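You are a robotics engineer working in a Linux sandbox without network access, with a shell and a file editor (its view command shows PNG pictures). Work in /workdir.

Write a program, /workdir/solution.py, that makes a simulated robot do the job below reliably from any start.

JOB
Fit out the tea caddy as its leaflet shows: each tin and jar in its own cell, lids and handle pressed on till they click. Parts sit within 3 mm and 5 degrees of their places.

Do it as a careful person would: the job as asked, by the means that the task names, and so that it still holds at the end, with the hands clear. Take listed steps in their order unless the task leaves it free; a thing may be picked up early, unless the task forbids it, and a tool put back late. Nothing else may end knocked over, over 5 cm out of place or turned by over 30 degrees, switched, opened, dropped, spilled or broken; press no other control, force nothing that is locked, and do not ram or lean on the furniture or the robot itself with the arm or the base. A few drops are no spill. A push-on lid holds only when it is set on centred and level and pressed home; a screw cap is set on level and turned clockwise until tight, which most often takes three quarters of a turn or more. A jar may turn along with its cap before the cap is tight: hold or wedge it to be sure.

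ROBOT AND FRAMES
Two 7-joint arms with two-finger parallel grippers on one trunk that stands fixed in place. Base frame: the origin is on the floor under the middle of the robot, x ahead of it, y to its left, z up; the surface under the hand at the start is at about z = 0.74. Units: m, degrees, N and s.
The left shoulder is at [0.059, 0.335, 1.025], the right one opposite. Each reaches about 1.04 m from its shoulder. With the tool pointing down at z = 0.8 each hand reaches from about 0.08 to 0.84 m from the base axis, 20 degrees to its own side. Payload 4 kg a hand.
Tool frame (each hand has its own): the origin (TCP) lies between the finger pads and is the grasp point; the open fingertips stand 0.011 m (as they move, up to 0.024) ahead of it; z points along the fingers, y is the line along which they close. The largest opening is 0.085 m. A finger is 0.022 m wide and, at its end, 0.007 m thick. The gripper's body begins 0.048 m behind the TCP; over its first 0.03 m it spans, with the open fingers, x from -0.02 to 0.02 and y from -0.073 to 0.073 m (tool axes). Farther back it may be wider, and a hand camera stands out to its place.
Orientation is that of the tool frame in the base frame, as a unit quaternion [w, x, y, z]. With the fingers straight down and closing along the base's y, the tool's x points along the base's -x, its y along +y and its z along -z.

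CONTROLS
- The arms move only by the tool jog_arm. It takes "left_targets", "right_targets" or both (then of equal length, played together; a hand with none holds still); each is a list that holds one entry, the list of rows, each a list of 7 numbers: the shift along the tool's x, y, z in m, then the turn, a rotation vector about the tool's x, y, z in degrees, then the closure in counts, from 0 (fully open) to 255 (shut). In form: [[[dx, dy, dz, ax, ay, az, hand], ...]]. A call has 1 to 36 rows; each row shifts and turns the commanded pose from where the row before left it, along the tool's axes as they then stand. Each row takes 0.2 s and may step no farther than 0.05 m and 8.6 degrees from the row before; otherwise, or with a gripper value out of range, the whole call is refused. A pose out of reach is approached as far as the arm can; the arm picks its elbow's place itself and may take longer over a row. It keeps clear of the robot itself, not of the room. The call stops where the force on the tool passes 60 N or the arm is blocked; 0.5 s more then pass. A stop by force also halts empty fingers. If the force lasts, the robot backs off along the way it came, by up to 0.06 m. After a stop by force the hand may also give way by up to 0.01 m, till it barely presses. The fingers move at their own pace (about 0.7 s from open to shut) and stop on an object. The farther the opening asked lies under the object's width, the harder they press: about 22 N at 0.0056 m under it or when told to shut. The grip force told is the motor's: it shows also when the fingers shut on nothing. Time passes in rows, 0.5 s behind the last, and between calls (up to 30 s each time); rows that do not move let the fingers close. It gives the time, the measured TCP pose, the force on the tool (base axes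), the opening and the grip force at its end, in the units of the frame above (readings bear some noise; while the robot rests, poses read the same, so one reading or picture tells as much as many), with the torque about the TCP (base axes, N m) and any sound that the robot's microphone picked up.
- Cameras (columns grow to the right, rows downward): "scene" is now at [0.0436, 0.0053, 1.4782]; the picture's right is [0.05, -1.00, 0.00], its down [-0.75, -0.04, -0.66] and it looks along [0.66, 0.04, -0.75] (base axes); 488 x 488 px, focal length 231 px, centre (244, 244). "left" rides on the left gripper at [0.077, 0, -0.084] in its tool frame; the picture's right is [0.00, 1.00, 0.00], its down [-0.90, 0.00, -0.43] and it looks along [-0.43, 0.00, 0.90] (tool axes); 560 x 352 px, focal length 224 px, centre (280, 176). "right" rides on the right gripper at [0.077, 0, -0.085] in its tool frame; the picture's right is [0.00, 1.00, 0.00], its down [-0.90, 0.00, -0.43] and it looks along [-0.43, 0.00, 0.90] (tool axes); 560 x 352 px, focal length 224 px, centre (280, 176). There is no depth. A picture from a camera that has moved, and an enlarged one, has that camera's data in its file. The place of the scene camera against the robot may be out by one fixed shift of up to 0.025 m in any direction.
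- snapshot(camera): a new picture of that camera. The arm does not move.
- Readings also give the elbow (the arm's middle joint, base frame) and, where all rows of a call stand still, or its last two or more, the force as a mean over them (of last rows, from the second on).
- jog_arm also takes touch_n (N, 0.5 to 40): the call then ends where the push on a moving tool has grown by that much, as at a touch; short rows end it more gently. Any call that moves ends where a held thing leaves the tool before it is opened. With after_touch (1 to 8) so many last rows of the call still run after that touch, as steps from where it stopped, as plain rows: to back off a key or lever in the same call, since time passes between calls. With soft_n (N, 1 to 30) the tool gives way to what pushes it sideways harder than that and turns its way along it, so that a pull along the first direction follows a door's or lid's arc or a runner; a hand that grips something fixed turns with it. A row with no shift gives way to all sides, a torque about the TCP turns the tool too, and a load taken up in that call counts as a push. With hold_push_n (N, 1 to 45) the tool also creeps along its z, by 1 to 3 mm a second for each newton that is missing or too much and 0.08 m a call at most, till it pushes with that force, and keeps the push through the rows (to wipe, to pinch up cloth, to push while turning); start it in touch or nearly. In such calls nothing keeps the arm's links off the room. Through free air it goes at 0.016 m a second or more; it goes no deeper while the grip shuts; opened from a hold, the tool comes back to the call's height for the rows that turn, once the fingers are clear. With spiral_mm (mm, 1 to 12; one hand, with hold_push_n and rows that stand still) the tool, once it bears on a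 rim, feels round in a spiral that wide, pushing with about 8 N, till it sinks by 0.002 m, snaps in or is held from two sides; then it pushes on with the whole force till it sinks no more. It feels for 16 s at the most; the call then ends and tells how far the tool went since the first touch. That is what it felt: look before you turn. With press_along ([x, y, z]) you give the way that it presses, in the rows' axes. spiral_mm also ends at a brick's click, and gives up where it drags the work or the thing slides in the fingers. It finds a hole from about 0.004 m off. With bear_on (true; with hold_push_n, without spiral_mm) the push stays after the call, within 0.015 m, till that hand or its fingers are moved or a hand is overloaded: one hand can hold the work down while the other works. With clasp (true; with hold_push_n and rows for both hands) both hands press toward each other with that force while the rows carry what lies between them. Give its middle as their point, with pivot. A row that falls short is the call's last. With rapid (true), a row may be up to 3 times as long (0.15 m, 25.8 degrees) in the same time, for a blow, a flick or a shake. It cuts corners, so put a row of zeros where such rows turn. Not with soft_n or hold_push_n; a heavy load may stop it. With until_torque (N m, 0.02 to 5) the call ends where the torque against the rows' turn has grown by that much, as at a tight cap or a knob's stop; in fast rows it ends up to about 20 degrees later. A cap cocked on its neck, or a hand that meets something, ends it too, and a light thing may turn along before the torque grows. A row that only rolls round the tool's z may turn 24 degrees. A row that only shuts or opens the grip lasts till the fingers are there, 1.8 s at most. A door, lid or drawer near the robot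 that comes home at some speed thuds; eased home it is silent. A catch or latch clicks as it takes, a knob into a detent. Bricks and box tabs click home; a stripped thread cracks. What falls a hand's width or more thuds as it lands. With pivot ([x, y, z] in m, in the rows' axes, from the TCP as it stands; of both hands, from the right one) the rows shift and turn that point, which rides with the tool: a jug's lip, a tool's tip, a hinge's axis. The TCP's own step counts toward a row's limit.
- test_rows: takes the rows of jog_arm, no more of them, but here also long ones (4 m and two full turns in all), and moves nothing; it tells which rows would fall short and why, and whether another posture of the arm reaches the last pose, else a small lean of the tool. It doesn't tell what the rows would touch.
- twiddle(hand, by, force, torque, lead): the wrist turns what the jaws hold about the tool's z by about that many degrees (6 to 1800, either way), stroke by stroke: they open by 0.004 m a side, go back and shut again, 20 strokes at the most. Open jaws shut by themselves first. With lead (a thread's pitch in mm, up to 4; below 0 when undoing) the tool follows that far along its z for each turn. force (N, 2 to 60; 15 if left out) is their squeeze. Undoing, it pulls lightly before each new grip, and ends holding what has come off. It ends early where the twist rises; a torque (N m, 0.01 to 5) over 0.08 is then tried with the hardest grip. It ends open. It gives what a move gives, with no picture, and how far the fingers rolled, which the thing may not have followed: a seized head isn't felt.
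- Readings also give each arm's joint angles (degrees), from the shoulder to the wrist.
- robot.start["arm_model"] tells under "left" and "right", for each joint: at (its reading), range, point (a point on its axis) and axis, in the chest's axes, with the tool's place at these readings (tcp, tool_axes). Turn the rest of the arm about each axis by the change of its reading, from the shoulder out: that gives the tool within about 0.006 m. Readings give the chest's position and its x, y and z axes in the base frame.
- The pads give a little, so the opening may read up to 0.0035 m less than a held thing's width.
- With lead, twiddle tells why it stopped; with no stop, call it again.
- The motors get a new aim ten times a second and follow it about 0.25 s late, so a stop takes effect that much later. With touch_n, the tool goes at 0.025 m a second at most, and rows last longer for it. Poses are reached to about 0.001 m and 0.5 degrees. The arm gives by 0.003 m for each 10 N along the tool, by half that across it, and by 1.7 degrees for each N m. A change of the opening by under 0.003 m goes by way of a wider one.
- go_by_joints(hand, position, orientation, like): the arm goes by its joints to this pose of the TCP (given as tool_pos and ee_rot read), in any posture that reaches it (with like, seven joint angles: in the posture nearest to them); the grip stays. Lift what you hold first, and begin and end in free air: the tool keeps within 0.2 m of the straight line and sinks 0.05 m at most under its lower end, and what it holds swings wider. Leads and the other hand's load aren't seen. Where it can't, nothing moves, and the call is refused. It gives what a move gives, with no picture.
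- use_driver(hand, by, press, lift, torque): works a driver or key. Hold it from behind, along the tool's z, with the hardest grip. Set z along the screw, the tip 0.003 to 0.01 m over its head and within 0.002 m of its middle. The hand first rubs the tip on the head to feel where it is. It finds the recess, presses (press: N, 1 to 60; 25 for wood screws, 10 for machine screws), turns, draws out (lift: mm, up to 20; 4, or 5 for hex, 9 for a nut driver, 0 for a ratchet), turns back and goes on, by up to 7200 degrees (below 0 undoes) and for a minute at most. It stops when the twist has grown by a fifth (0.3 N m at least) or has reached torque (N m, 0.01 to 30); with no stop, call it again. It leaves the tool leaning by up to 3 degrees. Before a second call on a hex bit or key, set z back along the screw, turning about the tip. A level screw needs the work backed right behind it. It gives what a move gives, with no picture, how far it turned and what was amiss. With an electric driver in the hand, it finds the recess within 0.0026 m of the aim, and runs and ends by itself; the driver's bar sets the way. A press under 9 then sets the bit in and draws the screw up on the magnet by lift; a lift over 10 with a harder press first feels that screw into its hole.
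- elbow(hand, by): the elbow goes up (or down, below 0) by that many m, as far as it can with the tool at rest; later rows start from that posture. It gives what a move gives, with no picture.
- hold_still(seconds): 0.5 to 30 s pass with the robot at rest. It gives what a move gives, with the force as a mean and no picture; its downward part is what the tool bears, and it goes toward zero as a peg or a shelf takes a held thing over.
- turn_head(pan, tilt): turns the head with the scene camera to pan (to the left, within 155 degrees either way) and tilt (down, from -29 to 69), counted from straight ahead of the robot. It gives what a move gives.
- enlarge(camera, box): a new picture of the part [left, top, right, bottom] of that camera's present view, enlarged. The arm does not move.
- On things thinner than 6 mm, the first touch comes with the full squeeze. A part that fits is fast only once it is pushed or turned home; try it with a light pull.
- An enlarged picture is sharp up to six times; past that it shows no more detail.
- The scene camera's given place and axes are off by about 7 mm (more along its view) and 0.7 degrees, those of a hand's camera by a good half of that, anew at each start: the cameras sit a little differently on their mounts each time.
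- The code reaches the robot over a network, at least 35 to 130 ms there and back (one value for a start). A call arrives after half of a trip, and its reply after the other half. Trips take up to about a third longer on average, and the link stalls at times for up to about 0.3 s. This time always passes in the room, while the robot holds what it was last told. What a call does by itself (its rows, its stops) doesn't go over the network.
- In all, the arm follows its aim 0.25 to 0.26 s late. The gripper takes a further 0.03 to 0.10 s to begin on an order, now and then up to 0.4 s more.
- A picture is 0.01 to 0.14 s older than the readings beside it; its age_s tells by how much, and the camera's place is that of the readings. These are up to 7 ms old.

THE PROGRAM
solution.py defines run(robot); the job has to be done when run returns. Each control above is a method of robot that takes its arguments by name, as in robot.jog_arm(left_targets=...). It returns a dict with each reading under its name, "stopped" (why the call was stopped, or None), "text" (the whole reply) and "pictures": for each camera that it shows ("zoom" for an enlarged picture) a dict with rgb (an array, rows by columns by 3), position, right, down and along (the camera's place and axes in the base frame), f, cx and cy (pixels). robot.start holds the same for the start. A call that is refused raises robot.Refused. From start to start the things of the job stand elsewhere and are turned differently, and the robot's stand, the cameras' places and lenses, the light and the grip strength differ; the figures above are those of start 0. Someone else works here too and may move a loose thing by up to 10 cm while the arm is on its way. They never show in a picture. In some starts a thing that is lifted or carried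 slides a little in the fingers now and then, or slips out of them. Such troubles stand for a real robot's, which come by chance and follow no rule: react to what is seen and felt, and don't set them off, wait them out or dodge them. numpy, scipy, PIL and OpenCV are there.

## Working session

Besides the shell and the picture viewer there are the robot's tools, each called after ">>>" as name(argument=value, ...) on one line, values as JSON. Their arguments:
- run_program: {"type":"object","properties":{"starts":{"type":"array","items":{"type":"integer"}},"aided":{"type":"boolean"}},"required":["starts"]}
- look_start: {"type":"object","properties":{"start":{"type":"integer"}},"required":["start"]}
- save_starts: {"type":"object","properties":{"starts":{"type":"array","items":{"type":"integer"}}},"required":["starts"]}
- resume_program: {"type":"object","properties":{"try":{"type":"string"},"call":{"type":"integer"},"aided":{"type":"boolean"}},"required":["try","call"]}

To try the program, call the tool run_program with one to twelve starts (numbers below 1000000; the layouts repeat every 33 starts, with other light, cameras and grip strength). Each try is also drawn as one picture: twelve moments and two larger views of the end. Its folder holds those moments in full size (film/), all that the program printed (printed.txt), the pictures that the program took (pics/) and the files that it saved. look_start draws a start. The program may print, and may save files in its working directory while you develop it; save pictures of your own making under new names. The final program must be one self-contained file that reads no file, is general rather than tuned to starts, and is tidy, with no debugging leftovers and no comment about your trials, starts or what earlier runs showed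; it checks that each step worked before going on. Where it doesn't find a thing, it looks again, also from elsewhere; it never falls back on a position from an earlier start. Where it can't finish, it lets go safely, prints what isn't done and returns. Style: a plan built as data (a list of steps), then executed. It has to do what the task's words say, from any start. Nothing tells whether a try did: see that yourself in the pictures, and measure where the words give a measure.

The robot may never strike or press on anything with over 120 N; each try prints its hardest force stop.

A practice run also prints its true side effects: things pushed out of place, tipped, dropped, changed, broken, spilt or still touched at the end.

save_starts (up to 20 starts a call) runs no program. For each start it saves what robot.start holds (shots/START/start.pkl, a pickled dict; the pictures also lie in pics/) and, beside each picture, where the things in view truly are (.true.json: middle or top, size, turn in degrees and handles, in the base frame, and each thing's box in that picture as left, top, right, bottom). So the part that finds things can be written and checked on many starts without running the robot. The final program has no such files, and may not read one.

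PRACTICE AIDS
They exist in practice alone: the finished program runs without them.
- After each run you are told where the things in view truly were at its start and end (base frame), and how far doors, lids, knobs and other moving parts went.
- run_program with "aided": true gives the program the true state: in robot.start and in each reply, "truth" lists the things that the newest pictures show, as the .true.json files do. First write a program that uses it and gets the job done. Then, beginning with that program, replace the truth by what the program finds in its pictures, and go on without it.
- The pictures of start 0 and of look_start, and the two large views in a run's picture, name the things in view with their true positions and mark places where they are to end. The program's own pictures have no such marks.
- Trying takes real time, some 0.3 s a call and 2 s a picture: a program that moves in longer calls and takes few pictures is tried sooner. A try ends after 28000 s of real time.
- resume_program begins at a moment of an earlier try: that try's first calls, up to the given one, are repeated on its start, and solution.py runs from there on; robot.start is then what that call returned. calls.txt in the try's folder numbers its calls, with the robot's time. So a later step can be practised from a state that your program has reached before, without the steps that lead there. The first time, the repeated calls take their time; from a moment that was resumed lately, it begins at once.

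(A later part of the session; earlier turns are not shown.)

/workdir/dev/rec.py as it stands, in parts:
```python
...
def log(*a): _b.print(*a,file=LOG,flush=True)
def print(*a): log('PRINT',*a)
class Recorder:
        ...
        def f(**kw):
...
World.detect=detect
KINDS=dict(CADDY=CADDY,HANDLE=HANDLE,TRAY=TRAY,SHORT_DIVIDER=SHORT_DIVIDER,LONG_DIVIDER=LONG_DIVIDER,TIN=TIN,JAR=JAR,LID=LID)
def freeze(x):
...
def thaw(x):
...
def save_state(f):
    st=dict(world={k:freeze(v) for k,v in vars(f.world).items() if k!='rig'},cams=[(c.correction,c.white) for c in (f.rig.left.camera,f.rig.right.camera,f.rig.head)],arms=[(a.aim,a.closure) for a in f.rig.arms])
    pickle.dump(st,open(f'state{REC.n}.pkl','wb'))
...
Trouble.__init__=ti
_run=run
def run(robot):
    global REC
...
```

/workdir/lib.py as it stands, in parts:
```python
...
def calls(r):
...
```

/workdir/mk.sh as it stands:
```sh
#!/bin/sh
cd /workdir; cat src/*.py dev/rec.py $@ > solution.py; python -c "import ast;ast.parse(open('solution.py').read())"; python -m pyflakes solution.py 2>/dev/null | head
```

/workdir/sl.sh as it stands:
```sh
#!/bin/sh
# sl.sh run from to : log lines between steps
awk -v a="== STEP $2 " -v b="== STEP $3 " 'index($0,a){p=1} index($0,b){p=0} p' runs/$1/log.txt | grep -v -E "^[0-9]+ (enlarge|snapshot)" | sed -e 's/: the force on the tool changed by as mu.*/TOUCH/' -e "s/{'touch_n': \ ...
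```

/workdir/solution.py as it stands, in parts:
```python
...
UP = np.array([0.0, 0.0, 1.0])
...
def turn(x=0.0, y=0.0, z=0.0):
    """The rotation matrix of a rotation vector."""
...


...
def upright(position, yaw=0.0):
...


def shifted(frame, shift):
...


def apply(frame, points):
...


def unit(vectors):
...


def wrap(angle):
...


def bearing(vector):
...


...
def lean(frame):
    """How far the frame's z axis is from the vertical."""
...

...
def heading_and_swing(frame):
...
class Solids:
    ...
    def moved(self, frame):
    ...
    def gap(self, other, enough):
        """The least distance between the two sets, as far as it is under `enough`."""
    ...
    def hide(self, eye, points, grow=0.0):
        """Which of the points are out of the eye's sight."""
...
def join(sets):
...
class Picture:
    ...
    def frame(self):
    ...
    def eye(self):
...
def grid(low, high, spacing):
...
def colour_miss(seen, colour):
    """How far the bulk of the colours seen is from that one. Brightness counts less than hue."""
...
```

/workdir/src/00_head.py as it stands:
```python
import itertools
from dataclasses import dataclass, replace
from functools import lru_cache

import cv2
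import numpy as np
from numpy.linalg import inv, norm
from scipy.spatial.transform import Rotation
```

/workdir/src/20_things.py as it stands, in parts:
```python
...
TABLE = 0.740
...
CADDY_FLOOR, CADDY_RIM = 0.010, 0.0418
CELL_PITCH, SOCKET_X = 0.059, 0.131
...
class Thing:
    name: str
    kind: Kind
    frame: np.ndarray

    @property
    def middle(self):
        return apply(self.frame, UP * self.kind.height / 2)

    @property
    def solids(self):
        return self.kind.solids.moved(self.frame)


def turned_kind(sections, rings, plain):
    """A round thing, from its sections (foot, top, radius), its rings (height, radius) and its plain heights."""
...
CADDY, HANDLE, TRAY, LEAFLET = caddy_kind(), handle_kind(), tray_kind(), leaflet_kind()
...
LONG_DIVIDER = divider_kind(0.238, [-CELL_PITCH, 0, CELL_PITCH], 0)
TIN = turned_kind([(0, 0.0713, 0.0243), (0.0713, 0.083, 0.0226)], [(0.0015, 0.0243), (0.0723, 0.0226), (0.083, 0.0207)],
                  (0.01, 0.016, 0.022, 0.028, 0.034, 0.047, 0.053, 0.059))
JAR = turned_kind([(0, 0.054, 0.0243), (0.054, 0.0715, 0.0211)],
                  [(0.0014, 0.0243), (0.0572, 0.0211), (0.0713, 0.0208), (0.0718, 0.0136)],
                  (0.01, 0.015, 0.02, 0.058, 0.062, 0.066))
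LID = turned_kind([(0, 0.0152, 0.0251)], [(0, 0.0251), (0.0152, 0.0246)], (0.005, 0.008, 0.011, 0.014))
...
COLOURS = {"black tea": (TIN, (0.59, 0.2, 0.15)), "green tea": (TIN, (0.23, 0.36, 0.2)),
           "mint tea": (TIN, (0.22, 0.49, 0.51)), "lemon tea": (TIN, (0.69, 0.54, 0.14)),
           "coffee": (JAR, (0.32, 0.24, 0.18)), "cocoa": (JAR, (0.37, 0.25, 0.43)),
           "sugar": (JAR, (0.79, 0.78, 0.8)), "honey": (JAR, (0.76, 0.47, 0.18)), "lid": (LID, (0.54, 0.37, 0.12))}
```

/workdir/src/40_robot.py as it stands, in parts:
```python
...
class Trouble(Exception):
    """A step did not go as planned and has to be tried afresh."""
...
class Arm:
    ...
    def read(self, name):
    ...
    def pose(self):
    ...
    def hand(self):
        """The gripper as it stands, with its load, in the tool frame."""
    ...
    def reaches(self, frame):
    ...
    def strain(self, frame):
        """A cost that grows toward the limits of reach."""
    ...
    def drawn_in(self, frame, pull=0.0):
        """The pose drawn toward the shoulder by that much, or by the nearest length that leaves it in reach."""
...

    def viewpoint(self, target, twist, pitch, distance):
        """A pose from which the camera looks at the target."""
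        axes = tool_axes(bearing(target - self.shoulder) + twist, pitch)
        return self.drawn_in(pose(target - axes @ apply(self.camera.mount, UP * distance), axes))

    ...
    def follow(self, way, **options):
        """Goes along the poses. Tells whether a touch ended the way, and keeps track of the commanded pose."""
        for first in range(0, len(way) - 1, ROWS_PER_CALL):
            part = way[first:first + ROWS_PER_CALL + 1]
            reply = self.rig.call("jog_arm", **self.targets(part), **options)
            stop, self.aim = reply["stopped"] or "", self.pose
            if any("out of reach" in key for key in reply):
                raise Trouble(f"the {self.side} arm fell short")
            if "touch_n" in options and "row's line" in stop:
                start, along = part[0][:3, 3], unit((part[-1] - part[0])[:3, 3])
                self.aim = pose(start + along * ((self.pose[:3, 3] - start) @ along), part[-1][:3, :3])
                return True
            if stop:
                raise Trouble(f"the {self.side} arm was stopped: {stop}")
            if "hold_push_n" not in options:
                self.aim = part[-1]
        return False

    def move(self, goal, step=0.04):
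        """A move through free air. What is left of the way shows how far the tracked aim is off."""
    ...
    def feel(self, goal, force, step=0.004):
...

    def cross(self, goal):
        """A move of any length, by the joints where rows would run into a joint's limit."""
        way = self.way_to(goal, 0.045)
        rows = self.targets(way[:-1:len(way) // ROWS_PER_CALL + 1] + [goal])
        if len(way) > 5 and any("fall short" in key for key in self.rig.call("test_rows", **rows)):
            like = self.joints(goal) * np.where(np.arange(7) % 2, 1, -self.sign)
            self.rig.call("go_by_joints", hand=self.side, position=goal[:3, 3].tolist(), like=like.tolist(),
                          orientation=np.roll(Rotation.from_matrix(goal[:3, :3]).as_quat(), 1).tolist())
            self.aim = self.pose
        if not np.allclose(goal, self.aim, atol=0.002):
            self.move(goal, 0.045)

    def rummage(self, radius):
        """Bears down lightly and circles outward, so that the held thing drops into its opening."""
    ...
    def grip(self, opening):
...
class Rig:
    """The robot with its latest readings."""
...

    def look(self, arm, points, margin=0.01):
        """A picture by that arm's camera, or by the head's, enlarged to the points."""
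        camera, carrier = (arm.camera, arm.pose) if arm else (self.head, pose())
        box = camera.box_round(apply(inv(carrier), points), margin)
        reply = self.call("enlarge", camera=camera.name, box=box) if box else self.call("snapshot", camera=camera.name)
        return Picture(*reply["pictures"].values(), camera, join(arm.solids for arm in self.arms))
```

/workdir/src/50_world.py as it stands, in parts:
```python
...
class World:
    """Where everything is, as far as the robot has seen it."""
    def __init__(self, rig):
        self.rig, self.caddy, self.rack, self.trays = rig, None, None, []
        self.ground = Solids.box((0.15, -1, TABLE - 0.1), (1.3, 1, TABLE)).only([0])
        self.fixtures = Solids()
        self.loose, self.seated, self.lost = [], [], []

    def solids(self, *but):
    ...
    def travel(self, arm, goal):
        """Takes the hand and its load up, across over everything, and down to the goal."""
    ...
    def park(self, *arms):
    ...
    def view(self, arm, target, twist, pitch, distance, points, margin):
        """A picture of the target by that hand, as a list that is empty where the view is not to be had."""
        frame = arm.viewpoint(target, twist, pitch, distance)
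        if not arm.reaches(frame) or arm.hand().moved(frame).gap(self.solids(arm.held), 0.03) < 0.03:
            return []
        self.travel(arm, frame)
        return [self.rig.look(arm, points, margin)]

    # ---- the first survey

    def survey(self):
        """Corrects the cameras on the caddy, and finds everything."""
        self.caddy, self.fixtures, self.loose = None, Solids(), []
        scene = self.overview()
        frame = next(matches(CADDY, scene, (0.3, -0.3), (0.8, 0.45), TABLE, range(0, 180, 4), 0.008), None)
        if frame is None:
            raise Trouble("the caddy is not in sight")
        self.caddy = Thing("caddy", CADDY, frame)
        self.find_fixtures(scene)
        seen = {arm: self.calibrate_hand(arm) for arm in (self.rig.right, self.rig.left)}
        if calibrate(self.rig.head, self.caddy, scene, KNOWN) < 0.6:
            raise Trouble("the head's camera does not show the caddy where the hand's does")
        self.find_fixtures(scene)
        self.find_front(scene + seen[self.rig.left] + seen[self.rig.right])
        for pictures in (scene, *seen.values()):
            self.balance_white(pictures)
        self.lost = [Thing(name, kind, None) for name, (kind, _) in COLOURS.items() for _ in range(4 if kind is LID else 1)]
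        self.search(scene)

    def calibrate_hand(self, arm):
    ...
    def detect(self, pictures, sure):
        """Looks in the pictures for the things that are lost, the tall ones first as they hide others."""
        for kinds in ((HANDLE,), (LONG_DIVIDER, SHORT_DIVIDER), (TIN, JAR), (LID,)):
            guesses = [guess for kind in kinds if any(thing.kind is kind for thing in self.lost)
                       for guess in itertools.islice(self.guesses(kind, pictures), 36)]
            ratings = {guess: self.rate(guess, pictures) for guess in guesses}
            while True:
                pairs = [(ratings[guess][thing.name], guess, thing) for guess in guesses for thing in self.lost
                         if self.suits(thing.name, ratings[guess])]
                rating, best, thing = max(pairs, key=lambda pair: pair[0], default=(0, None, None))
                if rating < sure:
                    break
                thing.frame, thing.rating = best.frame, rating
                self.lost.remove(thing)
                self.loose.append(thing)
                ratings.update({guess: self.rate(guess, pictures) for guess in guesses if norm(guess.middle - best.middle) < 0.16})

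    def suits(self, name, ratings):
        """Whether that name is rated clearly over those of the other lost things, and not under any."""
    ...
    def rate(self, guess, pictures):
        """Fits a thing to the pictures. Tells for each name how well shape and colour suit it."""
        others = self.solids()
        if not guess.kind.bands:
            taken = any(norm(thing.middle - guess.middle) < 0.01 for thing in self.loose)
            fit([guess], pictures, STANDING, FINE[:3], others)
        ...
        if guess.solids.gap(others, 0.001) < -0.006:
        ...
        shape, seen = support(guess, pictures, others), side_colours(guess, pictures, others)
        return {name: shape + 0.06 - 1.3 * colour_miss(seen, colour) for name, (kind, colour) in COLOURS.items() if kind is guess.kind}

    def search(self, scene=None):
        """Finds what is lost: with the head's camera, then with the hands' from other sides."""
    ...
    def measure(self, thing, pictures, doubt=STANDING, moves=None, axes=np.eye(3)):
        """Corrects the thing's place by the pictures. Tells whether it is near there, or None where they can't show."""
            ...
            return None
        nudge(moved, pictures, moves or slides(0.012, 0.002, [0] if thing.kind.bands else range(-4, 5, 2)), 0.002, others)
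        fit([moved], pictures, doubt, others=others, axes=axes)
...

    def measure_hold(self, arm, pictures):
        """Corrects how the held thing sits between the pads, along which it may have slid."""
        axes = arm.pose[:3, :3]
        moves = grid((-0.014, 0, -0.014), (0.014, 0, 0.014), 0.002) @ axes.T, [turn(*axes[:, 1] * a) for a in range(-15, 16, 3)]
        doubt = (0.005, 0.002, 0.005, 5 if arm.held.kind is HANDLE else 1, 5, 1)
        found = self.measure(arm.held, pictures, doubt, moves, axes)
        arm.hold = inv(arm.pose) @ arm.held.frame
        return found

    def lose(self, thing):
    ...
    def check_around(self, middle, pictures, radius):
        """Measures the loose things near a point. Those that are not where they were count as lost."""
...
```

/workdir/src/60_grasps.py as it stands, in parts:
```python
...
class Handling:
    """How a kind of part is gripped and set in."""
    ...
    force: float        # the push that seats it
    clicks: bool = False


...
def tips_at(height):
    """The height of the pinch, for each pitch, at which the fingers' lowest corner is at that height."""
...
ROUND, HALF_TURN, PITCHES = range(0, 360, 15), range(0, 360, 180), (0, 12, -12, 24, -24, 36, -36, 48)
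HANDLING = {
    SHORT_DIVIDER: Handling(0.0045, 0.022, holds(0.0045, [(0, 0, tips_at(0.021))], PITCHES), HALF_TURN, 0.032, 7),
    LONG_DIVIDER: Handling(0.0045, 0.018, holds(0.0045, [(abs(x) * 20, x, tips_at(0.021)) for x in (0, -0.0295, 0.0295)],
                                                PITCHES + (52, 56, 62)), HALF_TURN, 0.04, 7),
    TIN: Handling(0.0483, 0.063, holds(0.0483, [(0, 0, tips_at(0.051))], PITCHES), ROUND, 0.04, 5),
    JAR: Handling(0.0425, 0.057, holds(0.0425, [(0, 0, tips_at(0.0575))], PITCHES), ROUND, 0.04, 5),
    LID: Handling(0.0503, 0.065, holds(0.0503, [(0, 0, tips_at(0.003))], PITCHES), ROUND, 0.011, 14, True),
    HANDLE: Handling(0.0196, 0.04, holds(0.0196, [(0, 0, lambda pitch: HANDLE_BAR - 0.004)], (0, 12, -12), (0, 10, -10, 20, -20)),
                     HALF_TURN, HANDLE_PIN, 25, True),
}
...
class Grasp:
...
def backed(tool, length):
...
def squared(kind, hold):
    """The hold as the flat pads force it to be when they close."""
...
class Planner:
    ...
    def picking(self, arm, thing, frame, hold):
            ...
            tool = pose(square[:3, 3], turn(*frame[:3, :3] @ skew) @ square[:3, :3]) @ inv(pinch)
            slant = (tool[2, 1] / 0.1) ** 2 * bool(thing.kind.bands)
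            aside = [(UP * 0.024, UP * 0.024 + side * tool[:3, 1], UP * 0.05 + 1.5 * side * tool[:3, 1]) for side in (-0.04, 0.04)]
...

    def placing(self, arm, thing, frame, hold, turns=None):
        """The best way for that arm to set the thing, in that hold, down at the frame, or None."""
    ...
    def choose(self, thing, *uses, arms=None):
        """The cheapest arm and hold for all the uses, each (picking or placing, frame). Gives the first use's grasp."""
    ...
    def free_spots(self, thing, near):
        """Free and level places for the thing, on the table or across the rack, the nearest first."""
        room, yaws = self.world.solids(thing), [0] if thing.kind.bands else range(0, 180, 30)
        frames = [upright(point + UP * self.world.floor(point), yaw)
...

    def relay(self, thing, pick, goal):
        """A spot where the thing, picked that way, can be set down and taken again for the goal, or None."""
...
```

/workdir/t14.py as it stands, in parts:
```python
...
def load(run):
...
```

```bash
cd /workdir && cat > sub.py <<'E'
def sub(path,old,new,count=1):
    path='/workdir/'+path; s=open(path).read(); assert old in s,(path,old); open(path,'w').write(s.replace(old,new,count))
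E
python - <<'E'
from sub import sub
sub('src/20_things.py','''TIN = turned_kind([(0, 0.0713, 0.0243), (0.0713, 0.083, 0.0226)], [(0.0015, 0.0243), (0.0723, 0.0226), (0.083, 0.0207)],
                  (0.01, 0.016, 0.022, 0.028, 0.034, 0.047, 0.053, 0.059))
''','''TIN_BODY, TIN_PLAIN = (0, 0.0713, 0.0243), (0.01, 0.016, 0.022, 0.028, 0.034, 0.047, 0.053, 0.059)
TIN = turned_kind([TIN_BODY, (0.0713, 0.083, 0.0226)], [(0.0015, 0.0243), (0.0723, 0.0226), (0.083, 0.0207)], TIN_PLAIN)
LIDDED_TIN = turned_kind([TIN_BODY, (0.072, 0.0872, 0.0251)], [(0.0015, 0.0243), (0.072, 0.0251), (0.0872, 0.0246)], TIN_PLAIN)
''')
sub('src/20_things.py','''    @property
    def solids(self):
        return self.kind.solids.moved(self.frame)
''','''    @property
    def solids(self):
        return self.kind.solids.moved(self.frame)

    @property
    def flat(self):
        return not self.kind.bands
''')
sub('src/60_grasps.py','''    JAR: Handling(''','''    LIDDED_TIN: Handling(0.0503, 0.065, holds(0.0503, [(0, 0, tips_at(0.075))], PITCHES), ROUND, 0.04, 5),
    JAR: Handling(''')
sub('src/60_grasps.py',"* bool(thing.kind.bands)","* (not thing.flat)")
sub('src/60_grasps.py',"[0] if thing.kind.bands else range(0, 180, 30)","range(0, 180, 30) if thing.flat else [0]")
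# ---- world
sub('src/50_world.py','''    # ---- the first survey
''','''    def view_caddy(self, arm, choice):
        """A picture of the caddy across one of its corners, the easiest for that hand first."""
        target = self.caddy.middle + UP * 0.04
        straight, now = bearing(target - arm.shoulder), heading_and_swing(arm.aim)[0]
        twists = wrap(bearing(self.caddy.frame[:, 0]) + np.arange(45, 360, 90) - straight)
        twists = sorted(twists[np.abs(twists) < 125], key=lambda twist: abs(twist - wrap(now - straight)))
        return self.view(arm, target, twists[choice], -5, 0.32, [*self.caddy.solids.wire, target + UP * 0.1], 0.02)

    def view_across(self, arm):
        """A picture that shows the flat thing in that hand from its side, by the head or by the other hand."""
        thing, other = arm.held, arm.other
        screens = self.solids(thing) + arm.solids

        def worth(eye):
            facing = abs(unit(eye - thing.middle) @ thing.frame[:3, 1])
            return facing * np.mean(~screens.hide(eye, thing.solids.wire))

        if worth(self.rig.head.mount[:3, 3]) > 0.27:
            other = None
        elif norm(other.eye(other.aim) - thing.middle) > 0.42 or worth(other.eye(other.aim)) < 0.27:
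            frames = [other.viewpoint(thing.middle, twist, pitch, 0.33) for twist in range(-120, 121, 30) for pitch in (-30, -15)]
            frames = [frame for frame in frames if other.reaches(frame) and other.hand().moved(frame).gap(screens, 0.05) >= 0.05]
            if not frames:
                return []
            self.travel(other, max(frames, key=lambda frame: worth(other.eye(frame)) - 0.1 * other.strain(frame)))
        near_caddy = norm(thing.middle - self.caddy.middle) < 0.2
        picture = self.rig.look(other, (thing.solids + self.caddy.solids if near_caddy else thing.solids).wire, 0.02)
        known = self.caddy.frame
        if near_caddy and self.measure(self.caddy, [picture]):
            picture.given = known @ inv(self.caddy.frame) @ picture.given
            self.shift(self.caddy, known)
        return [picture]

    # ---- the first survey
''')
sub('src/40_robot.py','''    def viewpoint(self''','''    def eye(self, frame):
        return apply(frame, self.camera.mount[:3, 3])

    def viewpoint(self''')
sub('src/50_world.py','''        axes = arm.pose[:3, :3]
        moves = grid((-0.014, 0, -0.014), (0.014, 0, 0.014), 0.002) @ axes.T, [turn(*axes[:, 1] * a) for a in range(-15, 16, 3)]
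        doubt = (0.005, 0.002, 0.005, 5 if arm.held.kind is HANDLE else 1, 5, 1)
        found = self.measure(arm.held, pictures, doubt, moves, axes)
        arm.hold = inv(arm.pose) @ arm.held.frame
        return found
''','''        found = self.measure_in_plane(arm.held, pictures, arm.pose[:3, :3])
        arm.hold = inv(arm.pose) @ arm.held.frame
        return found

    def measure_in_plane(self, thing, pictures, axes):
        """Measures a thing that is free only in the x-z plane of the axes."""
        moves = grid((-0.016, 0, -0.016), (0.016, 0, 0.016), 0.002) @ axes.T, [turn(*axes[:, 1] * a) for a in range(-16, 17, 2)]
        return self.measure(thing, pictures, (0.005, 0.002, 0.005, 5 if thing.kind is HANDLE else 1, 5, 1), moves, axes)
''')
sub('src/50_world.py',"[0] if thing.kind.bands else range(-4, 5, 2)), 0.002, others)","range(-4, 5, 2) if thing.flat else [0]), 0.002, others)")
sub('src/50_world.py',"        if not guess.kind.bands:\n            taken","        if guess.flat:\n            taken")
sub('src/50_world.py',"""        return {name: shape + 0.06 - 1.3 * colour_miss(seen, colour) for name, (kind, colour) in COLOURS.items() if kind is guess.kind}""",
"""        return {name: shape + 0.06 - 1.3 * colour_miss(seen, colour)
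                for name, (kind, colour) in COLOURS.items() if kind.bands == guess.kind.bands}""")
sub('src/50_world.py',"if self.suits(thing.name, ratings[guess])]","if thing.kind is guess.kind and self.suits(thing.name, ratings[guess])]")
sub('src/50_world.py',"(TIN, JAR), (LID,))","(TIN, LIDDED_TIN, JAR), (LID,))")
E
cat > src/70_steps.py <<'E'


# ---------------------------------------------------------------- the job

@dataclass(eq=False)
class Step:
    part: str
    place: np.ndarray   # the part's frame in the caddy's
    onto: str = ""      # the tin that a lid goes on

    def __str__(self):
        return f"{self.part} on the {self.onto}" if self.onto else self.part


TEAS, PANTRY = ("black tea", "green tea", "mint tea", "lemon tea"), ("coffee", "cocoa", "sugar", "honey")
COLUMNS, BACK_ROW, FRONT_ROW = (np.arange(4) - 1.5) * CELL_PITCH, CELL_PITCH / 2, -CELL_PITCH / 2
LID_SEAT, HANDLE_SEAT = 0.082, 0.023

PLAN = [
    *(Step("short divider", upright((x, 0, CADDY_FLOOR), 90)) for x in (-CELL_PITCH, 0, CELL_PITCH)),
    Step("long divider", upright((0, 0, CADDY_FLOOR))),
    *(Step(tea, upright((x, BACK_ROW, CADDY_FLOOR))) for tea, x in zip(TEAS, COLUMNS)),
    *(Step("lid", upright((x, BACK_ROW, LID_SEAT)), tea) for tea, x in zip(TEAS, COLUMNS)),
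    *(Step(jar, upright((x, FRONT_ROW, CADDY_FLOOR))) for jar, x in zip(PANTRY, COLUMNS)),
    Step("handle", upright((0, 0, HANDLE_SEAT))),
]
ATTEMPTS = 8                        # at any one step
OFF_PLACE, OFF_LEVEL = 0.002, 2.5   # a part that sits farther off than this is set in again


class Fitter:
    """Carries out the steps."""

    def __init__(self, robot):
        self.rig = Rig(robot)
        self.world = World(self.rig)
        self.planner = Planner(self.world)
        self.done = {}      # the steps that are done, with the part that each has left in the caddy

    def pending(self):
        return [step for step in PLAN if step not in self.done]

    def base(self, step):
        """The thing that the step's part goes into or onto."""
        return next((thing for thing in self.world.seated if thing.name == step.onto), self.world.caddy)

    def goal(self, step):
        goal = self.world.caddy.frame @ step.place
        return shifted(goal, (self.base(step).middle - goal[:3, 3]) * (1, 1, 0)) if step.onto else goal

    def carry_out(self, step):
        arm = self.fetch(step)
        self.insert(arm, step)
        self.inspect(arm)

    def recover(self):
        """Takes the hands up and out of the way, and sees where everything is now."""
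        for arm in self.rig.arms:
            arm.aim = arm.pose
            if arm.held and not self.holds(arm):
                self.world.lost.append(arm.held)
                arm.held = None
                arm.grip(arm.read("grip_width") + 0.007)
            if arm.aim[2, 3] < TABLE + 0.2:
                arm.move(shifted(arm.aim, UP * 0.06), 0.01)
        self.world.search()

    def holds(self, arm):
        return arm.read("grip_width") > 0.5 * HANDLING[arm.held.kind].width

    # ---- picking up

    def fetch(self, step):
        """Gets the step's part into a hand, in a hold that suits its place. Gives that arm."""
        world, planner, goal = self.world, self.planner, self.goal(step)
        for arm in self.rig.arms:
            if arm.held and arm.held.name == step.part and planner.placing(arm, arm.held, goal, arm.hold):
                return arm
            if arm.held:
                self.put_down(arm, planner.relay(arm.held, Grasp(0, arm, arm.hold, arm.pose), goal))
        things = [thing for thing in world.loose if thing.name == step.part]
        if not things:
            raise Trouble(f"no {step.part} is in sight")
        for thing in sorted(things, key=lambda thing: norm(thing.middle - goal[:3, 3])):
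            if planner.choose(thing, (planner.picking, thing.frame), (planner.placing, goal)):
                return self.pick(thing, goal)
        for thing in things:
            grasp = planner.choose(thing, (planner.picking, thing.frame))
            spot = planner.relay(thing, grasp, goal) if grasp else None
            if spot is not None:
                self.put_down(self.pick(thing, spot), spot)
                return self.pick(thing, goal)
        raise Trouble(f"no grip on the {step.part} suits its place")

    def plan_pick(self, thing, goal, arms=None):
        grasp = self.planner.choose(thing, (self.planner.picking, thing.frame), (self.planner.placing, goal), arms=arms)
        if not grasp:
            raise Trouble(f"no grip on the {thing.name} is free")
        return grasp

    def pick(self, thing, goal):
        world, handling = self.world, HANDLING[thing.kind]
        grasp = self.plan_pick(thing, goal)
        arm = grasp.arm
        world.park(arm.other)
        arm.grip(handling.opening)
        world.travel(arm, arm.drawn_in(backed(grasp.tool, 0.11)))
        known = len(world.loose)
        world.check_around(thing.middle, [self.rig.look(arm, [thing.middle], 0.2)], 0.17)
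        if len(world.loose) < known:
            raise Trouble(f"the {world.lost[-1].name} is not where it was")
        grasp = self.plan_pick(thing, goal, [arm])
        relative = inv(thing.frame) @ grasp.tool
        world.travel(arm, backed(grasp.tool, 0.04))
        if world.measure(thing, [self.rig.look(arm, thing.solids.wire)]) is False:
            world.lose(thing)
            raise Trouble(f"the {thing.name} is not where it was")
        tool = thing.frame @ relative
        arm.move(backed(tool, 0.03))
        if arm.feel(tool, 4):
            raise Trouble(f"the fingers met something on their way to the {thing.name}")
        arm.move(tool)
        arm.grip(0)
        if abs(arm.read("grip_width") - handling.width) > 0.003:
            arm.grip(handling.opening)
            arm.move(backed(tool, 0.04), 0.01)
            raise Trouble(f"the fingers did not close on the {thing.name}")
        world.loose.remove(thing)
        arm.held, arm.hold = thing, squared(thing.kind, inv(arm.pose) @ thing.frame)
        for shift in [UP * 0.003] if self.in_cell(thing, goal) else grasp.exit:
            arm.move(shifted(tool, shift), 0.008)
            if not self.holds(arm):
                raise Trouble(f"the {thing.name} slipped out of the hand")
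        return arm

    @staticmethod
    def in_cell(thing, goal):
        return thing.kind in (TIN, LIDDED_TIN, JAR) and norm((thing.frame - goal)[:3, 3]) < 0.008

    # ---- setting down

    def plan_place(self, arm, goal, like=None):
        """The tool's pose for setting the held thing down at the goal; turned as in `like`, if that is given."""
        turns = None if like is None else [bearing((inv(goal) @ like @ arm.hold)[:, 0])]
        if turns and arm.held.flat:
            turns = [180 * round(turns[0] / 180)]
        grasp = self.planner.placing(arm, arm.held, goal, arm.hold, turns)
        if not grasp:
            raise Trouble(f"the {arm.held.name} can't be set down in this hold")
        return grasp.tool

    def check_hold(self, arm):
        pictures = [self.rig.look(arm, arm.held.solids.wire)] + (self.world.view_across(arm) if arm.held.flat else [])
        if self.world.measure_hold(arm, pictures) is False:
            raise Trouble(f"the {arm.held.name} is not seen in the hand")

    def put_down(self, arm, spot):
        """Stands the held thing on a free spot."""
        if spot is None:
            raise Trouble(f"there is no spot for the {arm.held.name}")
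        tool = self.plan_place(arm, spot)
        self.world.travel(arm, shifted(tool, UP * 0.025))
        self.check_hold(arm)
        tool = self.plan_place(arm, spot, tool)
        self.world.travel(arm, shifted(tool, UP * 0.008))
        arm.lower(tool[2, 3] - 0.008, 2)
        self.world.loose.append(arm.held)
        self.release(arm)

    def release(self, arm):
        thing = arm.held
        arm.held = None
        arm.grip(HANDLING[thing.kind].width + 0.007)
        arm.move(shifted(arm.aim, UP * 0.04), 0.008)

    # ---- setting in

    def insert(self, arm, step):
        thing, entry = arm.held, HANDLING[arm.held.kind].entry
        self.rig.sounds.clear()
        if self.in_cell(thing, self.goal(step)):
            home = self.press(arm, self.plan_place(arm, self.goal(step), arm.aim))
        else:
            tool = self.line_up(arm, step, self.plan_place(arm, self.goal(step)), entry + 0.07, bool(step.onto))
            for _ in range(4):
                tool = self.line_up(arm, step, tool, entry + 0.012)
                home = self.enter(arm, tool) and self.press(arm, tool)
                if home:
                    break
                arm.move(shifted(arm.aim, UP * (tool[2, 3] + entry + 0.015 - arm.aim[2, 3])), 0.004)
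        if not home:
            raise Trouble(f"the {thing.name} does not go home")
        if step.onto:
            self.base(step).kind, self.done[step] = LIDDED_TIN, None
        else:
            thing.frame, self.done[step] = self.goal(step), thing
            self.world.seated.append(thing)
        self.release(arm)

    def line_up(self, arm, step, tool, height, check_base=False):
        """Hovers that high over the place and looks. Gives the tool's pose at which the part is home."""
        world = self.world
        world.travel(arm, shifted(tool, UP * height))
        pictures = [self.rig.look(arm, world.caddy.solids.wire)]
        if not world.measure(world.caddy, pictures):
            raise Trouble("the caddy is not where it was")
        if check_base and world.measure(self.base(step), pictures) is False:
            raise Trouble(f"the {step.onto} is not in its cell")
        self.check_hold(arm)
        return self.plan_place(arm, self.goal(step), tool)

    def enter(self, arm, tool):
        """Feels the held part into its opening. Tells whether it is in."""
        entry = HANDLING[arm.held.kind].entry
        guided = tool[2, 3] + min(entry, CADDY_RIM - CADDY_FLOOR) - 0.005
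        for _ in range(2):
            arm.move(shifted(tool, UP * (entry + 0.004)), 0.01)
        while arm.pose[2, 3] > guided and arm.lower(guided - 0.002, 2):
            stuck = arm.pose[2, 3]
            if stuck > guided:
                arm.rummage(0.002)
            if arm.pose[2, 3] > max(guided, stuck - 0.002):
                return False
        return True

    def press(self, arm, tool):
        """Pushes the held part to the end of its way. Tells whether it is home."""
        handling, seat = HANDLING[arm.held.kind], tool[2, 3]
        if arm.held.kind in (TIN, LIDDED_TIN, JAR):
            if arm.pose[2, 3] > seat + 0.006:
                arm.lower(seat + 0.004, 3)
            if arm.pose[2, 3] < seat + 0.006:
                arm.move(shifted(tool, UP * 0.003))
        for force in (handling.force, 1.5 * handling.force):
            arm.lower(seat - 0.015, force)
            if self.rig.clicks() >= handling.clicks > 0 or not handling.clicks and abs(arm.pose[2, 3] - seat) < 0.003:
                return True
        return False

    # ---- checking

    def inspect(self, arm):
        """Measures the parts in the caddy. The steps of those that don't sit well are to be done again."""
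        world = self.world
        pictures = world.view_caddy(arm, 0) or world.view_caddy(arm, 1)
        if not pictures or not world.measure(world.caddy, pictures):
            raise Trouble("the caddy is not where it was")
        hidden = False
        for step, thing in reversed([(step, self.done[step]) for step in PLAN if self.done.get(step)]):
            hidden = hidden or not thing.flat
            if thing.flat and hidden:
                continue
            found = self.measure_seated(thing, pictures)
            if found is False:
                found = self.measure_seated(thing, world.view_caddy(arm, 1))
            off = norm((thing.frame - self.goal(step))[:3, 3]) > OFF_PLACE or lean(thing.frame) > OFF_LEVEL
            if found is False or off:
                print(f"the {step} does not sit well and is set in again")
                del self.done[step]
                world.seated.remove(thing)
                (world.lost if found is False else world.loose).append(thing)
            elif thing.flat:
                thing.frame = self.goal(step)

    def measure_seated(self, thing, pictures):
        if thing.flat:
            return self.world.measure_in_plane(thing, pictures, thing.frame[:3, :3])
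        return self.world.measure(thing, pictures)

    def withdraw(self):
        """Sets down what is still held and takes the hands clear."""
        for arm in self.rig.arms:
            try:
                if arm.held:
                    spots = self.planner.free_spots(arm.held, arm.held.middle)
                    self.put_down(arm, next((spot for spot in spots if self.planner.placing(arm, arm.held, spot, arm.hold)), None))
                self.world.park(arm)
            except Trouble as trouble:
                print(trouble)


def run(robot):
    fitter, attempts, troubled = Fitter(robot), Counter(), False
    while fitter.pending() and attempts[fitter.pending()[0]] < ATTEMPTS:
        step = fitter.pending()[0]
        attempts[step] += 1
        try:
            if not fitter.world.surveyed:
                fitter.world.survey()
            elif troubled:
                fitter.recover()
            troubled = False
            fitter.carry_out(step)
        except Trouble as trouble:
            print(f"{step}: {trouble}")
            troubled = True
    fitter.withdraw()
    print("Not done: " + ", ".join(map(str, fitter.pending())) if fitter.pending() else "The caddy is fitted out.")
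E
python - <<'E'
from sub import sub
sub('src/00_head.py','from dataclasses','from collections import Counter\nfrom dataclasses')
sub('src/50_world.py','self.loose, self.seated, self.lost = [], [], []','self.loose, self.seated, self.lost = [], [], []\n        self.surveyed = False')
sub('src/50_world.py','        self.search(scene)\n','        self.surveyed = True\n        self.search(scene)\n')
sub('src/60_grasps.py','    clicks: bool = False','    clicks: int = 0     # how many clicks tell that it is home')
sub('src/60_grasps.py','0.011, 14, True)','0.011, 14, 1)')
sub('src/60_grasps.py','HANDLE_PIN, 25, True)','HANDLE_PIN, 25, 1)')
sub('src/40_robot.py','''    def cross(self''','''    def lower(self, height, force):
        return self.feel(shifted(self.aim, UP * (height - self.aim[2, 3])), force, 0.002)

    def cross(self''')
sub('src/40_robot.py','''    def look(self''','''    def clicks(self):
        return sum(sound.count("snap") + sound.count("click") for sound in self.sounds)

    def look(self''')
sub('dev/rec.py',"TIN=TIN,","TIN=TIN,LIDDED_TIN=LIDDED_TIN,")
sub('dev/rec.py',"arms=[(a.aim,a.closure) for a in f.rig.arms])","arms=[(a.aim,a.closure,freeze(a.held),a.hold) for a in f.rig.arms],done={PLAN.index(s):t and f.world.seated.index(t) for s,t in f.done.items()})")
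sub('dev/rec.py',"_run=run\n",'''_centre=Fitter.inspect
def inspect(self,arm):
    _centre(self,arm); log('   OFF',' '.join(f"{t.name[:5]} {norm((t.frame-self.goal(s))[:3,3])*1000:.1f}" for s,t in self.done.items() if t and not t.flat))
Fitter.inspect=inspect
_press=Fitter.press
def press(self,arm,tool):
    r=_press(self,arm,tool); log('   PRESS',arm.held.name,r,((arm.pose-tool)[:3,3]*1000),self.rig.sounds); return r
Fitter.press=press
_mh=World.measure_hold
def mh(self,arm,pictures):
    r=_mh(self,arm,pictures); log('   HOLD',[p.camera.name for p in pictures]); return r
RESUME=None
_fi=Fitter.__init__
def fi(self,robot):
    if not RESUME: return _fi(self,robot)
    start,now,st=pickle.loads(__import__('base64').b64decode(RESUME)); mine=robot.start
    for v in start['pictures'].values(): v['rgb']=np.zeros(v['shape'],np.uint8)
    robot.start=start; _fi(self,robot); self.rig.readings.update(now); self.rig.readings.update(mine)
    for k,v in st['world'].items(): setattr(self.world,k,thaw(v))
    self.world.surveyed=True
    for c,(a,b) in zip((self.rig.left.camera,self.rig.right.camera,self.rig.head),st['cams']): c.correction,c.white=a,b
    for a,x in zip(self.rig.arms,st['arms']): a.aim,a.closure,a.held,a.hold=x[0],x[1],thaw(x[2]),x[3]
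    self.done={PLAN[k]:None if v is None else self.world.seated[v] for k,v in st['done'].items()}
Fitter.__init__=fi
_run=run
''')
E
cat > res.py <<'E'
# res.py RUN CALL : build solution.py for resuming at a saved step
from lib import *
import base64,subprocess
run,n=sys.argv[1],int(sys.argv[2]); c=calls('runs/'+run); st=pickle.load(open(f'runs/{run}/state{n}.pkl','rb'))
base=[l for l in open(f'runs/{run}/solution.py') if l.startswith("RESUME='")]
if base: start,now,_=pickle.loads(base64.b64decode(base[0].split("'")[1]))
else:
    start=dict(c[0][3]); start.pop('truth',None); now={}
    for k,v in start['pictures'].items(): v['shape']=cv2.imread(f'runs/{run}/pics/000_{k}.png').shape
for _,_,_,r in c[1:n+1]:
    if isinstance(r,dict): now.update({k:v for k,v in r.items() if k.startswith(('left_','right_'))})
open('dev/_res.py','w').write("RESUME='"+base64.b64encode(pickle.dumps((start,now,st))).decode()+"'\n")
subprocess.run(['./mk.sh','dev/_res.py']+sys.argv[3:])
E
./mk.sh; grep -n -i "snap\|heard" runs/015_start2/log.txt | cut -c1-220 | head
```

```text
29:39 snapshot {'camera': 'left'} 
39:49 snapshot {'camera': 'left'} 
80:79 snapshot {'camera': 'left'} 
120:109 snapshot {'camera': 'left'} 
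159:139 snapshot {'camera': 'left'} 
183:161 snapshot {'camera': 'left'} 
213:173 snapshot {'camera': 'right'} 
215:176 snapshot {'camera': 'right'} 
218:180 snapshot {'camera': 'right'} 
220:183 snapshot {'camera': 'right'} 
```

```bash
cd /workdir && grep -n -i "heard" runs/015_start2/log.txt | cut -c1-250 | head -5; sed -i 's/^    stop, self.aim/&/' src/40_robot.py; python - <<'E'
from sub import sub
sub('sl.sh',"-e 's/, / /g'","-e 's/d)TOUCH/TOUCH/' -e 's/, / /g'")
E
cat > st.sh <<'E'
#!/bin/sh
# st.sh runprefix : short status of runs
for d in runs/$1*; do echo "## $d: $(grep -c '== STEP' $d/log.txt) steps, $(grep '== END' $d/log.txt)"; awk '/== STEP/{s=$3} /PRINT|Traceback|Error/{print "  [" s "] " substr($0,1,150)}' $d/log.txt | uniq -c | head -${2:-12}; done
E
chmod +x st.sh
```

```text
488:413 515.3 jog l 9 {'touch_n': 14} [0.3631, 0.0875, 0.8454] F [-0.5, -0.1, 1.3] w 0.0509 : the force on the tool changed by as much {'heard': 'snap'}
526:441 545.9 jog l 9 {'touch_n': 14} [0.4222, 0.0961, 0.8461] F [-0.6, 0.2, 1.6] w 0.0501 : the force on the tool changed by as much {'heard': 'snap'}
568:473 582.6 jog r 9 {'touch_n': 14} [0.481, 0.1003, 0.8456] F [-0.6, -0.5, 0.4] w 0.0499 ): the force on the tool changed by as muc {'heard': 'snap'}
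605:501 616.1 jog r 9 {'touch_n': 14} [0.5359, 0.1049, 0.849] F [-0.1, -0.4, 1.4] w 0.0508 ): the force on the tool changed by as muc {'heard': 'snap'}
```

>>> run_program(starts=[0,1,2,3,5,6], aided=true)

```text
start 0: the program ran to its end; ended at 672 s after 576 calls; force stops 0; side effects: none; picture: runs/016_start0/film.png
truly, at the start (base frame, m): tea caddy middle [0.468, 0.113, 0.761], turned -170.0 degrees; short divider middle [0.605, 0.47, 0.766], turned 0.0 degrees; short divider middle [0.605, 0.41, 0.766], turned 0.0 degrees; short divider middle [0.605, 0.35, 0.766], turned 0.0 degrees; long divider middle [0.699, 0.41, 0.766], turned -90.0 degrees; black tea tin middle [0.644, -0.305, 0.787], turned -26.0 degrees; green tea tin middle [0.425, -0.081, 0.782], turned -51.0 degrees; mint tea tin middle [0.691, -0.447, 0.782], turned 108.0 degrees; lemon tea tin middle [0.919, -0.171, 0.782], turned 112.0 degrees; coffee jar middle [0.546, -0.156, 0.781], turned 118.0 degrees; cocoa jar middle [0.789, -0.376, 0.776], turned 76.0 degrees; sugar jar middle [0.65, -0.173, 0.781], turned 21.0 degrees; honey jar middle [0.839, -0.284, 0.776], turned -118.0 degrees; tin lid middle [0.446, -0.188, 0.748], turned -102.0 degrees; tin lid middle [0.682, -0.004, 0.748], turned 134.0 degrees; tin lid middle [0.56, -0.256, 0.753], turned 90.0 degrees
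truly, at the end (base frame, m): tea caddy middle [0.468, 0.113, 0.761], turned -170.0 degrees; short divider middle [0.411, 0.103, 0.77], turned -80.0 degrees; short divider middle [0.468, 0.112, 0.77], turned -80.0 degrees; short divider middle [0.527, 0.123, 0.77], turned -80.0 degrees; long divider middle [0.456, 0.328, 0.766], turned -158.0 degrees; black tea tin middle [0.644, -0.305, 0.787], turned -26.0 degrees; green tea tin middle [0.425, -0.081, 0.782], turned -51.0 degrees; mint tea tin middle [0.691, -0.447, 0.782], turned 108.0 degrees; lemon tea tin middle [0.919, -0.171, 0.782], turned 112.0 degrees; coffee jar middle [0.546, -0.156, 0.781], turned 118.0 degrees; cocoa jar middle [0.789, -0.376, 0.776], turned 76.0 degrees; sugar jar middle [0.65, -0.173, 0.781], turned 21.0 degrees; honey jar middle [0.839, -0.284, 0.776], turned -118.0 degrees; tin lid middle [0.446, -0.188, 0.748], turned -102.0 degrees; tin lid middle [0.685, -0.016, 0.748], turned 138.0 degrees; tin lid middle [0.56, -0.256, 0.753], turned 90.0 degrees

start 1: the program ran to its end; ended at 1093 s after 894 calls; force stops 0; side effects: none; picture: runs/016_start1/film.png
truly, at the start (base frame, m): tea caddy middle [0.511, 0.063, 0.761], turned 161.0 degrees; short divider middle [0.605, 0.42, 0.766], turned 0.0 degrees; short divider middle [0.605, 0.36, 0.766], turned 0.0 degrees; short divider middle [0.605, 0.3, 0.766], turned 0.0 degrees; long divider middle [0.699, 0.36, 0.766], turned -90.0 degrees; black tea tin middle [0.719, -0.162, 0.787], turned 171.0 degrees; green tea tin middle [0.869, -0.434, 0.782], turned -85.0 degrees; mint tea tin middle [0.719, -0.086, 0.782], turned -8.0 degrees; lemon tea tin middle [0.72, -0.234, 0.787], turned -90.0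 degrees; coffee jar middle [0.831, -0.231, 0.776], turned 175.0 degrees; cocoa jar middle [0.722, 0.001, 0.776], turned -81.0 degrees; sugar jar middle [0.442, -0.181, 0.776], turned -150.0 degrees; honey jar middle [0.58, -0.256, 0.781], turned -171.0 degrees; tin lid middle [0.364, -0.188, 0.748], turned -4.0 degrees; tin lid middle [0.679, -0.473, 0.748], turned -38.0 degrees; tin lid middle [0.57, -0.163, 0.753], turned -108.0 degrees
truly, at the end (base frame, m): tea caddy middle [0.51, 0.063, 0.761], turned 161.0 degrees; short divider middle [0.454, 0.082, 0.77], turned -109.0 degrees; short divider middle [0.51, 0.063, 0.77], turned -109.0 degrees; short divider middle [0.566, 0.044, 0.77], turned -109.0 degrees; long divider middle [0.51, 0.062, 0.77], turned -19.0 degrees; black tea tin middle [0.583, 0.006, 0.792], turned 154.0 degrees; green tea tin middle [0.528, 0.025, 0.792], turned -90.0 degrees; mint tea tin middle [0.473, 0.044, 0.792], turned -32.0 degrees; lemon tea tin middle [0.416, 0.063, 0.792], turned -104.0 degrees; coffee jar middle [0.603, 0.064, 0.786], turned -129.0 degrees; cocoa jar middle [0.547, 0.081, 0.786], turned -115.0 degrees; sugar jar middle [0.492, 0.1, 0.786], turned -64.0 degrees; honey jar middle [0.434, 0.119, 0.786], turned -161.0 degrees; tin lid middle [0.528, 0.025, 0.83], turned 6.0 degrees; tin lid middle [0.416, 0.063, 0.83], turned -6.0 degrees; tin lid middle [0.583, 0.006, 0.83], turned -22.0 degrees

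start 2: the program ran to its end; ended at 915 s after 757 calls; force stops 0; side effects: none; picture: runs/016_start2/film.png
truly, at the start (base frame, m): tea caddy middle [0.455, 0.067, 0.761], turned 6.0 degrees; short divider middle [0.605, 0.47, 0.766], turned 0.0 degrees; short divider middle [0.605, 0.41, 0.766], turned 0.0 degrees; short divider middle [0.605, 0.35, 0.766], turned 0.0 degrees; long divider middle [0.699, 0.41, 0.766], turned -90.0 degrees; black tea tin middle [0.72, -0.291, 0.787], turned 117.0 degrees; green tea tin middle [0.901, -0.31, 0.782], turned 6.0 degrees; mint tea tin middle [0.361, -0.119, 0.782], turned -116.0 degrees; lemon tea tin middle [0.697, 0.082, 0.782], turned -86.0 degrees; coffee jar middle [0.64, -0.328, 0.781], turned -90.0 degrees; cocoa jar middle [0.624, -0.255, 0.781], turned -167.0 degrees; sugar jar middle [0.716, -0.119, 0.781], turned 13.0 degrees; honey jar middle [0.883, -0.221, 0.776], turned 5.0 degrees; tin lid middle [0.467, -0.232, 0.748], turned -77.0 degrees; tin lid middle [0.449, -0.107, 0.748], turned 71.0 degrees; tin lid middle [0.816, -0.377, 0.748], turned -57.0 degrees
truly, at the end (base frame, m): tea caddy middle [0.456, 0.067, 0.761], turned 6.0 degrees; short divider middle [0.514, 0.072, 0.77], turned -84.0 degrees; short divider middle [0.455, 0.067, 0.77], turned -84.0 degrees; long divider middle [0.455, 0.066, 0.77], turned 6.0 degrees; black tea tin middle [0.365, 0.087, 0.792], turned 168.0 degrees; green tea tin middle [0.422, 0.092, 0.792], turned 131.0 degrees; mint tea tin middle [0.482, 0.1, 0.792], turned -80.0 degrees; lemon tea tin middle [0.539, 0.105, 0.792], turned -80.0 degrees; coffee jar middle [0.371, 0.03, 0.786], turned 5.0 degrees; cocoa jar middle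 [0.429, 0.035, 0.786], turned -41.0 degrees; sugar jar middle [0.487, 0.04, 0.786], turned 48.0 degrees; honey jar middle [0.547, 0.047, 0.786], turned 130.0 degrees; tin lid middle [0.422, 0.092, 0.83], turned -41.0 degrees; tin lid middle [0.365, 0.087, 0.83], turned 121.0 degrees; tin lid middle [0.539, 0.105, 0.83], turned -52.0 degrees; tin lid middle [0.482, 0.1, 0.83], turned -134.0 degrees

start 3: the program ran to its end; ended at 1447 s after 1095 calls; force stops 0; side effects: none; picture: runs/016_start3/film.png
truly, at the start (base frame, m): tea caddy middle [0.471, 0.142, 0.761], turned 175.0 degrees; short divider middle [0.605, 0.47, 0.766], turned 0.0 degrees; short divider middle [0.605, 0.41, 0.766], turned 0.0 degrees; short divider middle [0.605, 0.35, 0.766], turned 0.0 degrees; long divider middle [0.699, 0.41, 0.766], turned -90.0 degrees; black tea tin middle [0.844, -0.188, 0.782], turned 125.0 degrees; green tea tin middle [0.677, 0.08, 0.782], turned 39.0 degrees; mint tea tin middle [0.72, -0.328, 0.787], turned -90.0 degrees; lemon tea tin middle [0.72, -0.184, 0.787], turned -90.0 degrees; coffee jar middle [0.65, -0.266, 0.781], turned -107.0 degrees; cocoa jar middle [0.89, -0.279, 0.776], turned -24.0 degrees; sugar jar middle [0.369, -0.214, 0.776], turned -111.0 degrees; honey jar middle [0.809, -0.306, 0.776], turned -107.0 degrees; tin lid middle [0.565, -0.01, 0.748], turned -43.0 degrees; tin lid middle [0.663, -0.442, 0.748], turned -172.0 degrees; tin lid middle [0.412, -0.088, 0.748], turned 136.0 degrees
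truly, at the end (base frame, m): tea caddy middle [0.471, 0.142, 0.761], turned 175.0 degrees; short divider middle [0.412, 0.147, 0.77], turned -95.0 degrees; short divider middle [0.471, 0.142, 0.77], turned -95.0 degrees; short divider middle [0.529, 0.136, 0.77], turned -95.0 degrees; long divider middle [0.471, 0.142, 0.77], turned -5.0 degrees; black tea tin middle [0.556, 0.104, 0.792], turned -170.0 degrees; green tea tin middle [0.496, 0.109, 0.792], turned 48.0 degrees; mint tea tin middle [0.438, 0.115, 0.792], turned -80.0 degrees; lemon tea tin middle [0.38, 0.122, 0.792], turned -93.0 degrees; coffee jar middle [0.562, 0.162, 0.786], turned -51.0 degrees; cocoa jar middle [0.858, -0.24, 0.765], turned 28.0 degrees; sugar jar middle [0.369, -0.214, 0.776], turned -111.0 degrees; honey jar middle [0.809, -0.306, 0.776], turned -107.0 degrees; tin lid middle [0.556, 0.104, 0.83], turned -19.0 degrees; tin lid middle [0.38, 0.122, 0.83], turned -163.0 degrees; tin lid middle [0.496, 0.109, 0.83], turned -175.0 degrees

start 5: the program ran to its end; ended at 683 s after 471 calls; force stops 0; side effects: none; picture: runs/016_start5/film.png
truly, at the start (base frame, m): tea caddy middle [0.58, 0.095, 0.761], turned -90.0 degrees; short divider middle [0.605, 0.47, 0.766], turned 0.0 degrees; short divider middle [0.605, 0.41, 0.766], turned 0.0 degrees; short divider middle [0.605, 0.35, 0.766], turned 0.0 degrees; long divider middle [0.699, 0.41, 0.766], turned -90.0 degrees; black tea tin middle [0.659, -0.43, 0.782], turned -5.0 degrees; green tea tin middle [0.715, 0.153, 0.782], turned 14.0 degrees; mint tea tin middle [0.493, -0.4, 0.782], turned 177.0 degrees; lemon tea tin middle [0.85, -0.321, 0.782], turned 42.0 degrees; coffee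 jar middle [0.714, -0.003, 0.776], turned -87.0 degrees; cocoa jar middle [0.414, -0.079, 0.776], turned 116.0 degrees; sugar jar middle [0.703, -0.166, 0.781], turned -163.0 degrees; honey jar middle [0.716, 0.075, 0.776], turned 6.0 degrees; tin lid middle [0.566, -0.106, 0.753], turned 107.0 degrees; tin lid middle [0.459, 0.21, 0.748], turned -110.0 degrees; tin lid middle [0.716, -0.256, 0.753], turned -18.0 degrees
truly, at the end (base frame, m): tea caddy middle [0.58, 0.095, 0.761], turned -90.0 degrees; short divider middle [0.581, 0.035, 0.77], turned 0.0 degrees; short divider middle [0.58, 0.095, 0.77], turned 0.0 degrees; short divider middle [0.581, 0.154, 0.77], turned 0.0 degrees; long divider middle [0.699, 0.411, 0.766], turned -90.0 degrees; black tea tin middle [0.659, -0.43, 0.782], turned -5.0 degrees; green tea tin middle [0.715, 0.153, 0.782], turned 14.0 degrees; mint tea tin middle [0.493, -0.4, 0.782], turned 177.0 degrees; lemon tea tin middle [0.85, -0.321, 0.782], turned 42.0 degrees; coffee jar middle [0.714, -0.003, 0.776], turned -87.0 degrees; cocoa jar middle [0.414, -0.079, 0.776], turned 116.0 degrees; sugar jar middle [0.703, -0.166, 0.781], turned -163.0 degrees; honey jar middle [0.716, 0.075, 0.776], turned 6.0 degrees; tin lid middle [0.566, -0.106, 0.753], turned 107.0 degrees; tin lid middle [0.459, 0.21, 0.748], turned -110.0 degrees; tin lid middle [0.716, -0.256, 0.753], turned -18.0 degrees

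start 6: the program ran to its end; ended at 60 s after 53 calls; force stops 0; side effects: none; picture: runs/016_start6/film.png
truly, at the start (base frame, m): tea caddy middle [0.58, 0.095, 0.761], turned -90.0 degrees; short divider middle [0.605, 0.47, 0.766], turned 0.0 degrees; short divider middle [0.605, 0.41, 0.766], turned 0.0 degrees; short divider middle [0.605, 0.35, 0.766], turned 0.0 degrees; long divider middle [0.699, 0.41, 0.766], turned -90.0 degrees; black tea tin middle [0.692, -0.444, 0.782], turned 14.0 degrees; green tea tin middle [0.72, -0.112, 0.787], turned -90.0 degrees; mint tea tin middle [0.418, -0.222, 0.782], turned -17.0 degrees; lemon tea tin middle [0.456, 0.044, 0.782], turned 82.0 degrees; coffee jar middle [0.58, -0.32, 0.781], turned 36.0 degrees; cocoa jar middle [0.599, -0.119, 0.781], turned -179.0 degrees; sugar jar middle [0.718, -0.02, 0.776], turned -171.0 degrees; honey jar middle [0.703, 0.076, 0.776], turned 153.0 degrees; tin lid middle [0.861, -0.194, 0.748], turned -34.0 degrees; tin lid middle [0.607, -0.433, 0.748], turned -34.0 degrees; tin lid middle [0.355, -0.348, 0.748], turned 130.0 degrees
truly, at the end (base frame, m): tea caddy middle [0.58, 0.095, 0.761], turned -90.0 degrees; short divider middle [0.605, 0.47, 0.766], turned 0.0 degrees; short divider middle [0.605, 0.41, 0.766], turned 0.0 degrees; short divider middle [0.605, 0.35, 0.766], turned 0.0 degrees; long divider middle [0.699, 0.41, 0.766], turned -90.0 degrees; black tea tin middle [0.692, -0.444, 0.782], turned 14.0 degrees; green tea tin middle [0.72, -0.112, 0.787], turned -90.0 degrees; mint tea tin middle [0.418, -0.222, 0.782], turned -17.0 degrees; lemon tea tin middle [0.456, 0.044, 0.782], turned 82.0 degrees; coffee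 jar middle [0.58, -0.32, 0.781], turned 36.0 degrees; cocoa jar middle [0.599, -0.119, 0.781], turned -179.0 degrees; sugar jar middle [0.718, -0.02, 0.776], turned -171.0 degrees; honey jar middle [0.703, 0.076, 0.776], turned 153.0 degrees; tin lid middle [0.861, -0.194, 0.748], turned -34.0 degrees; tin lid middle [0.607, -0.433, 0.748], turned -34.0 degrees; tin lid middle [0.355, -0.348, 0.748], turned 130.0 degrees
```

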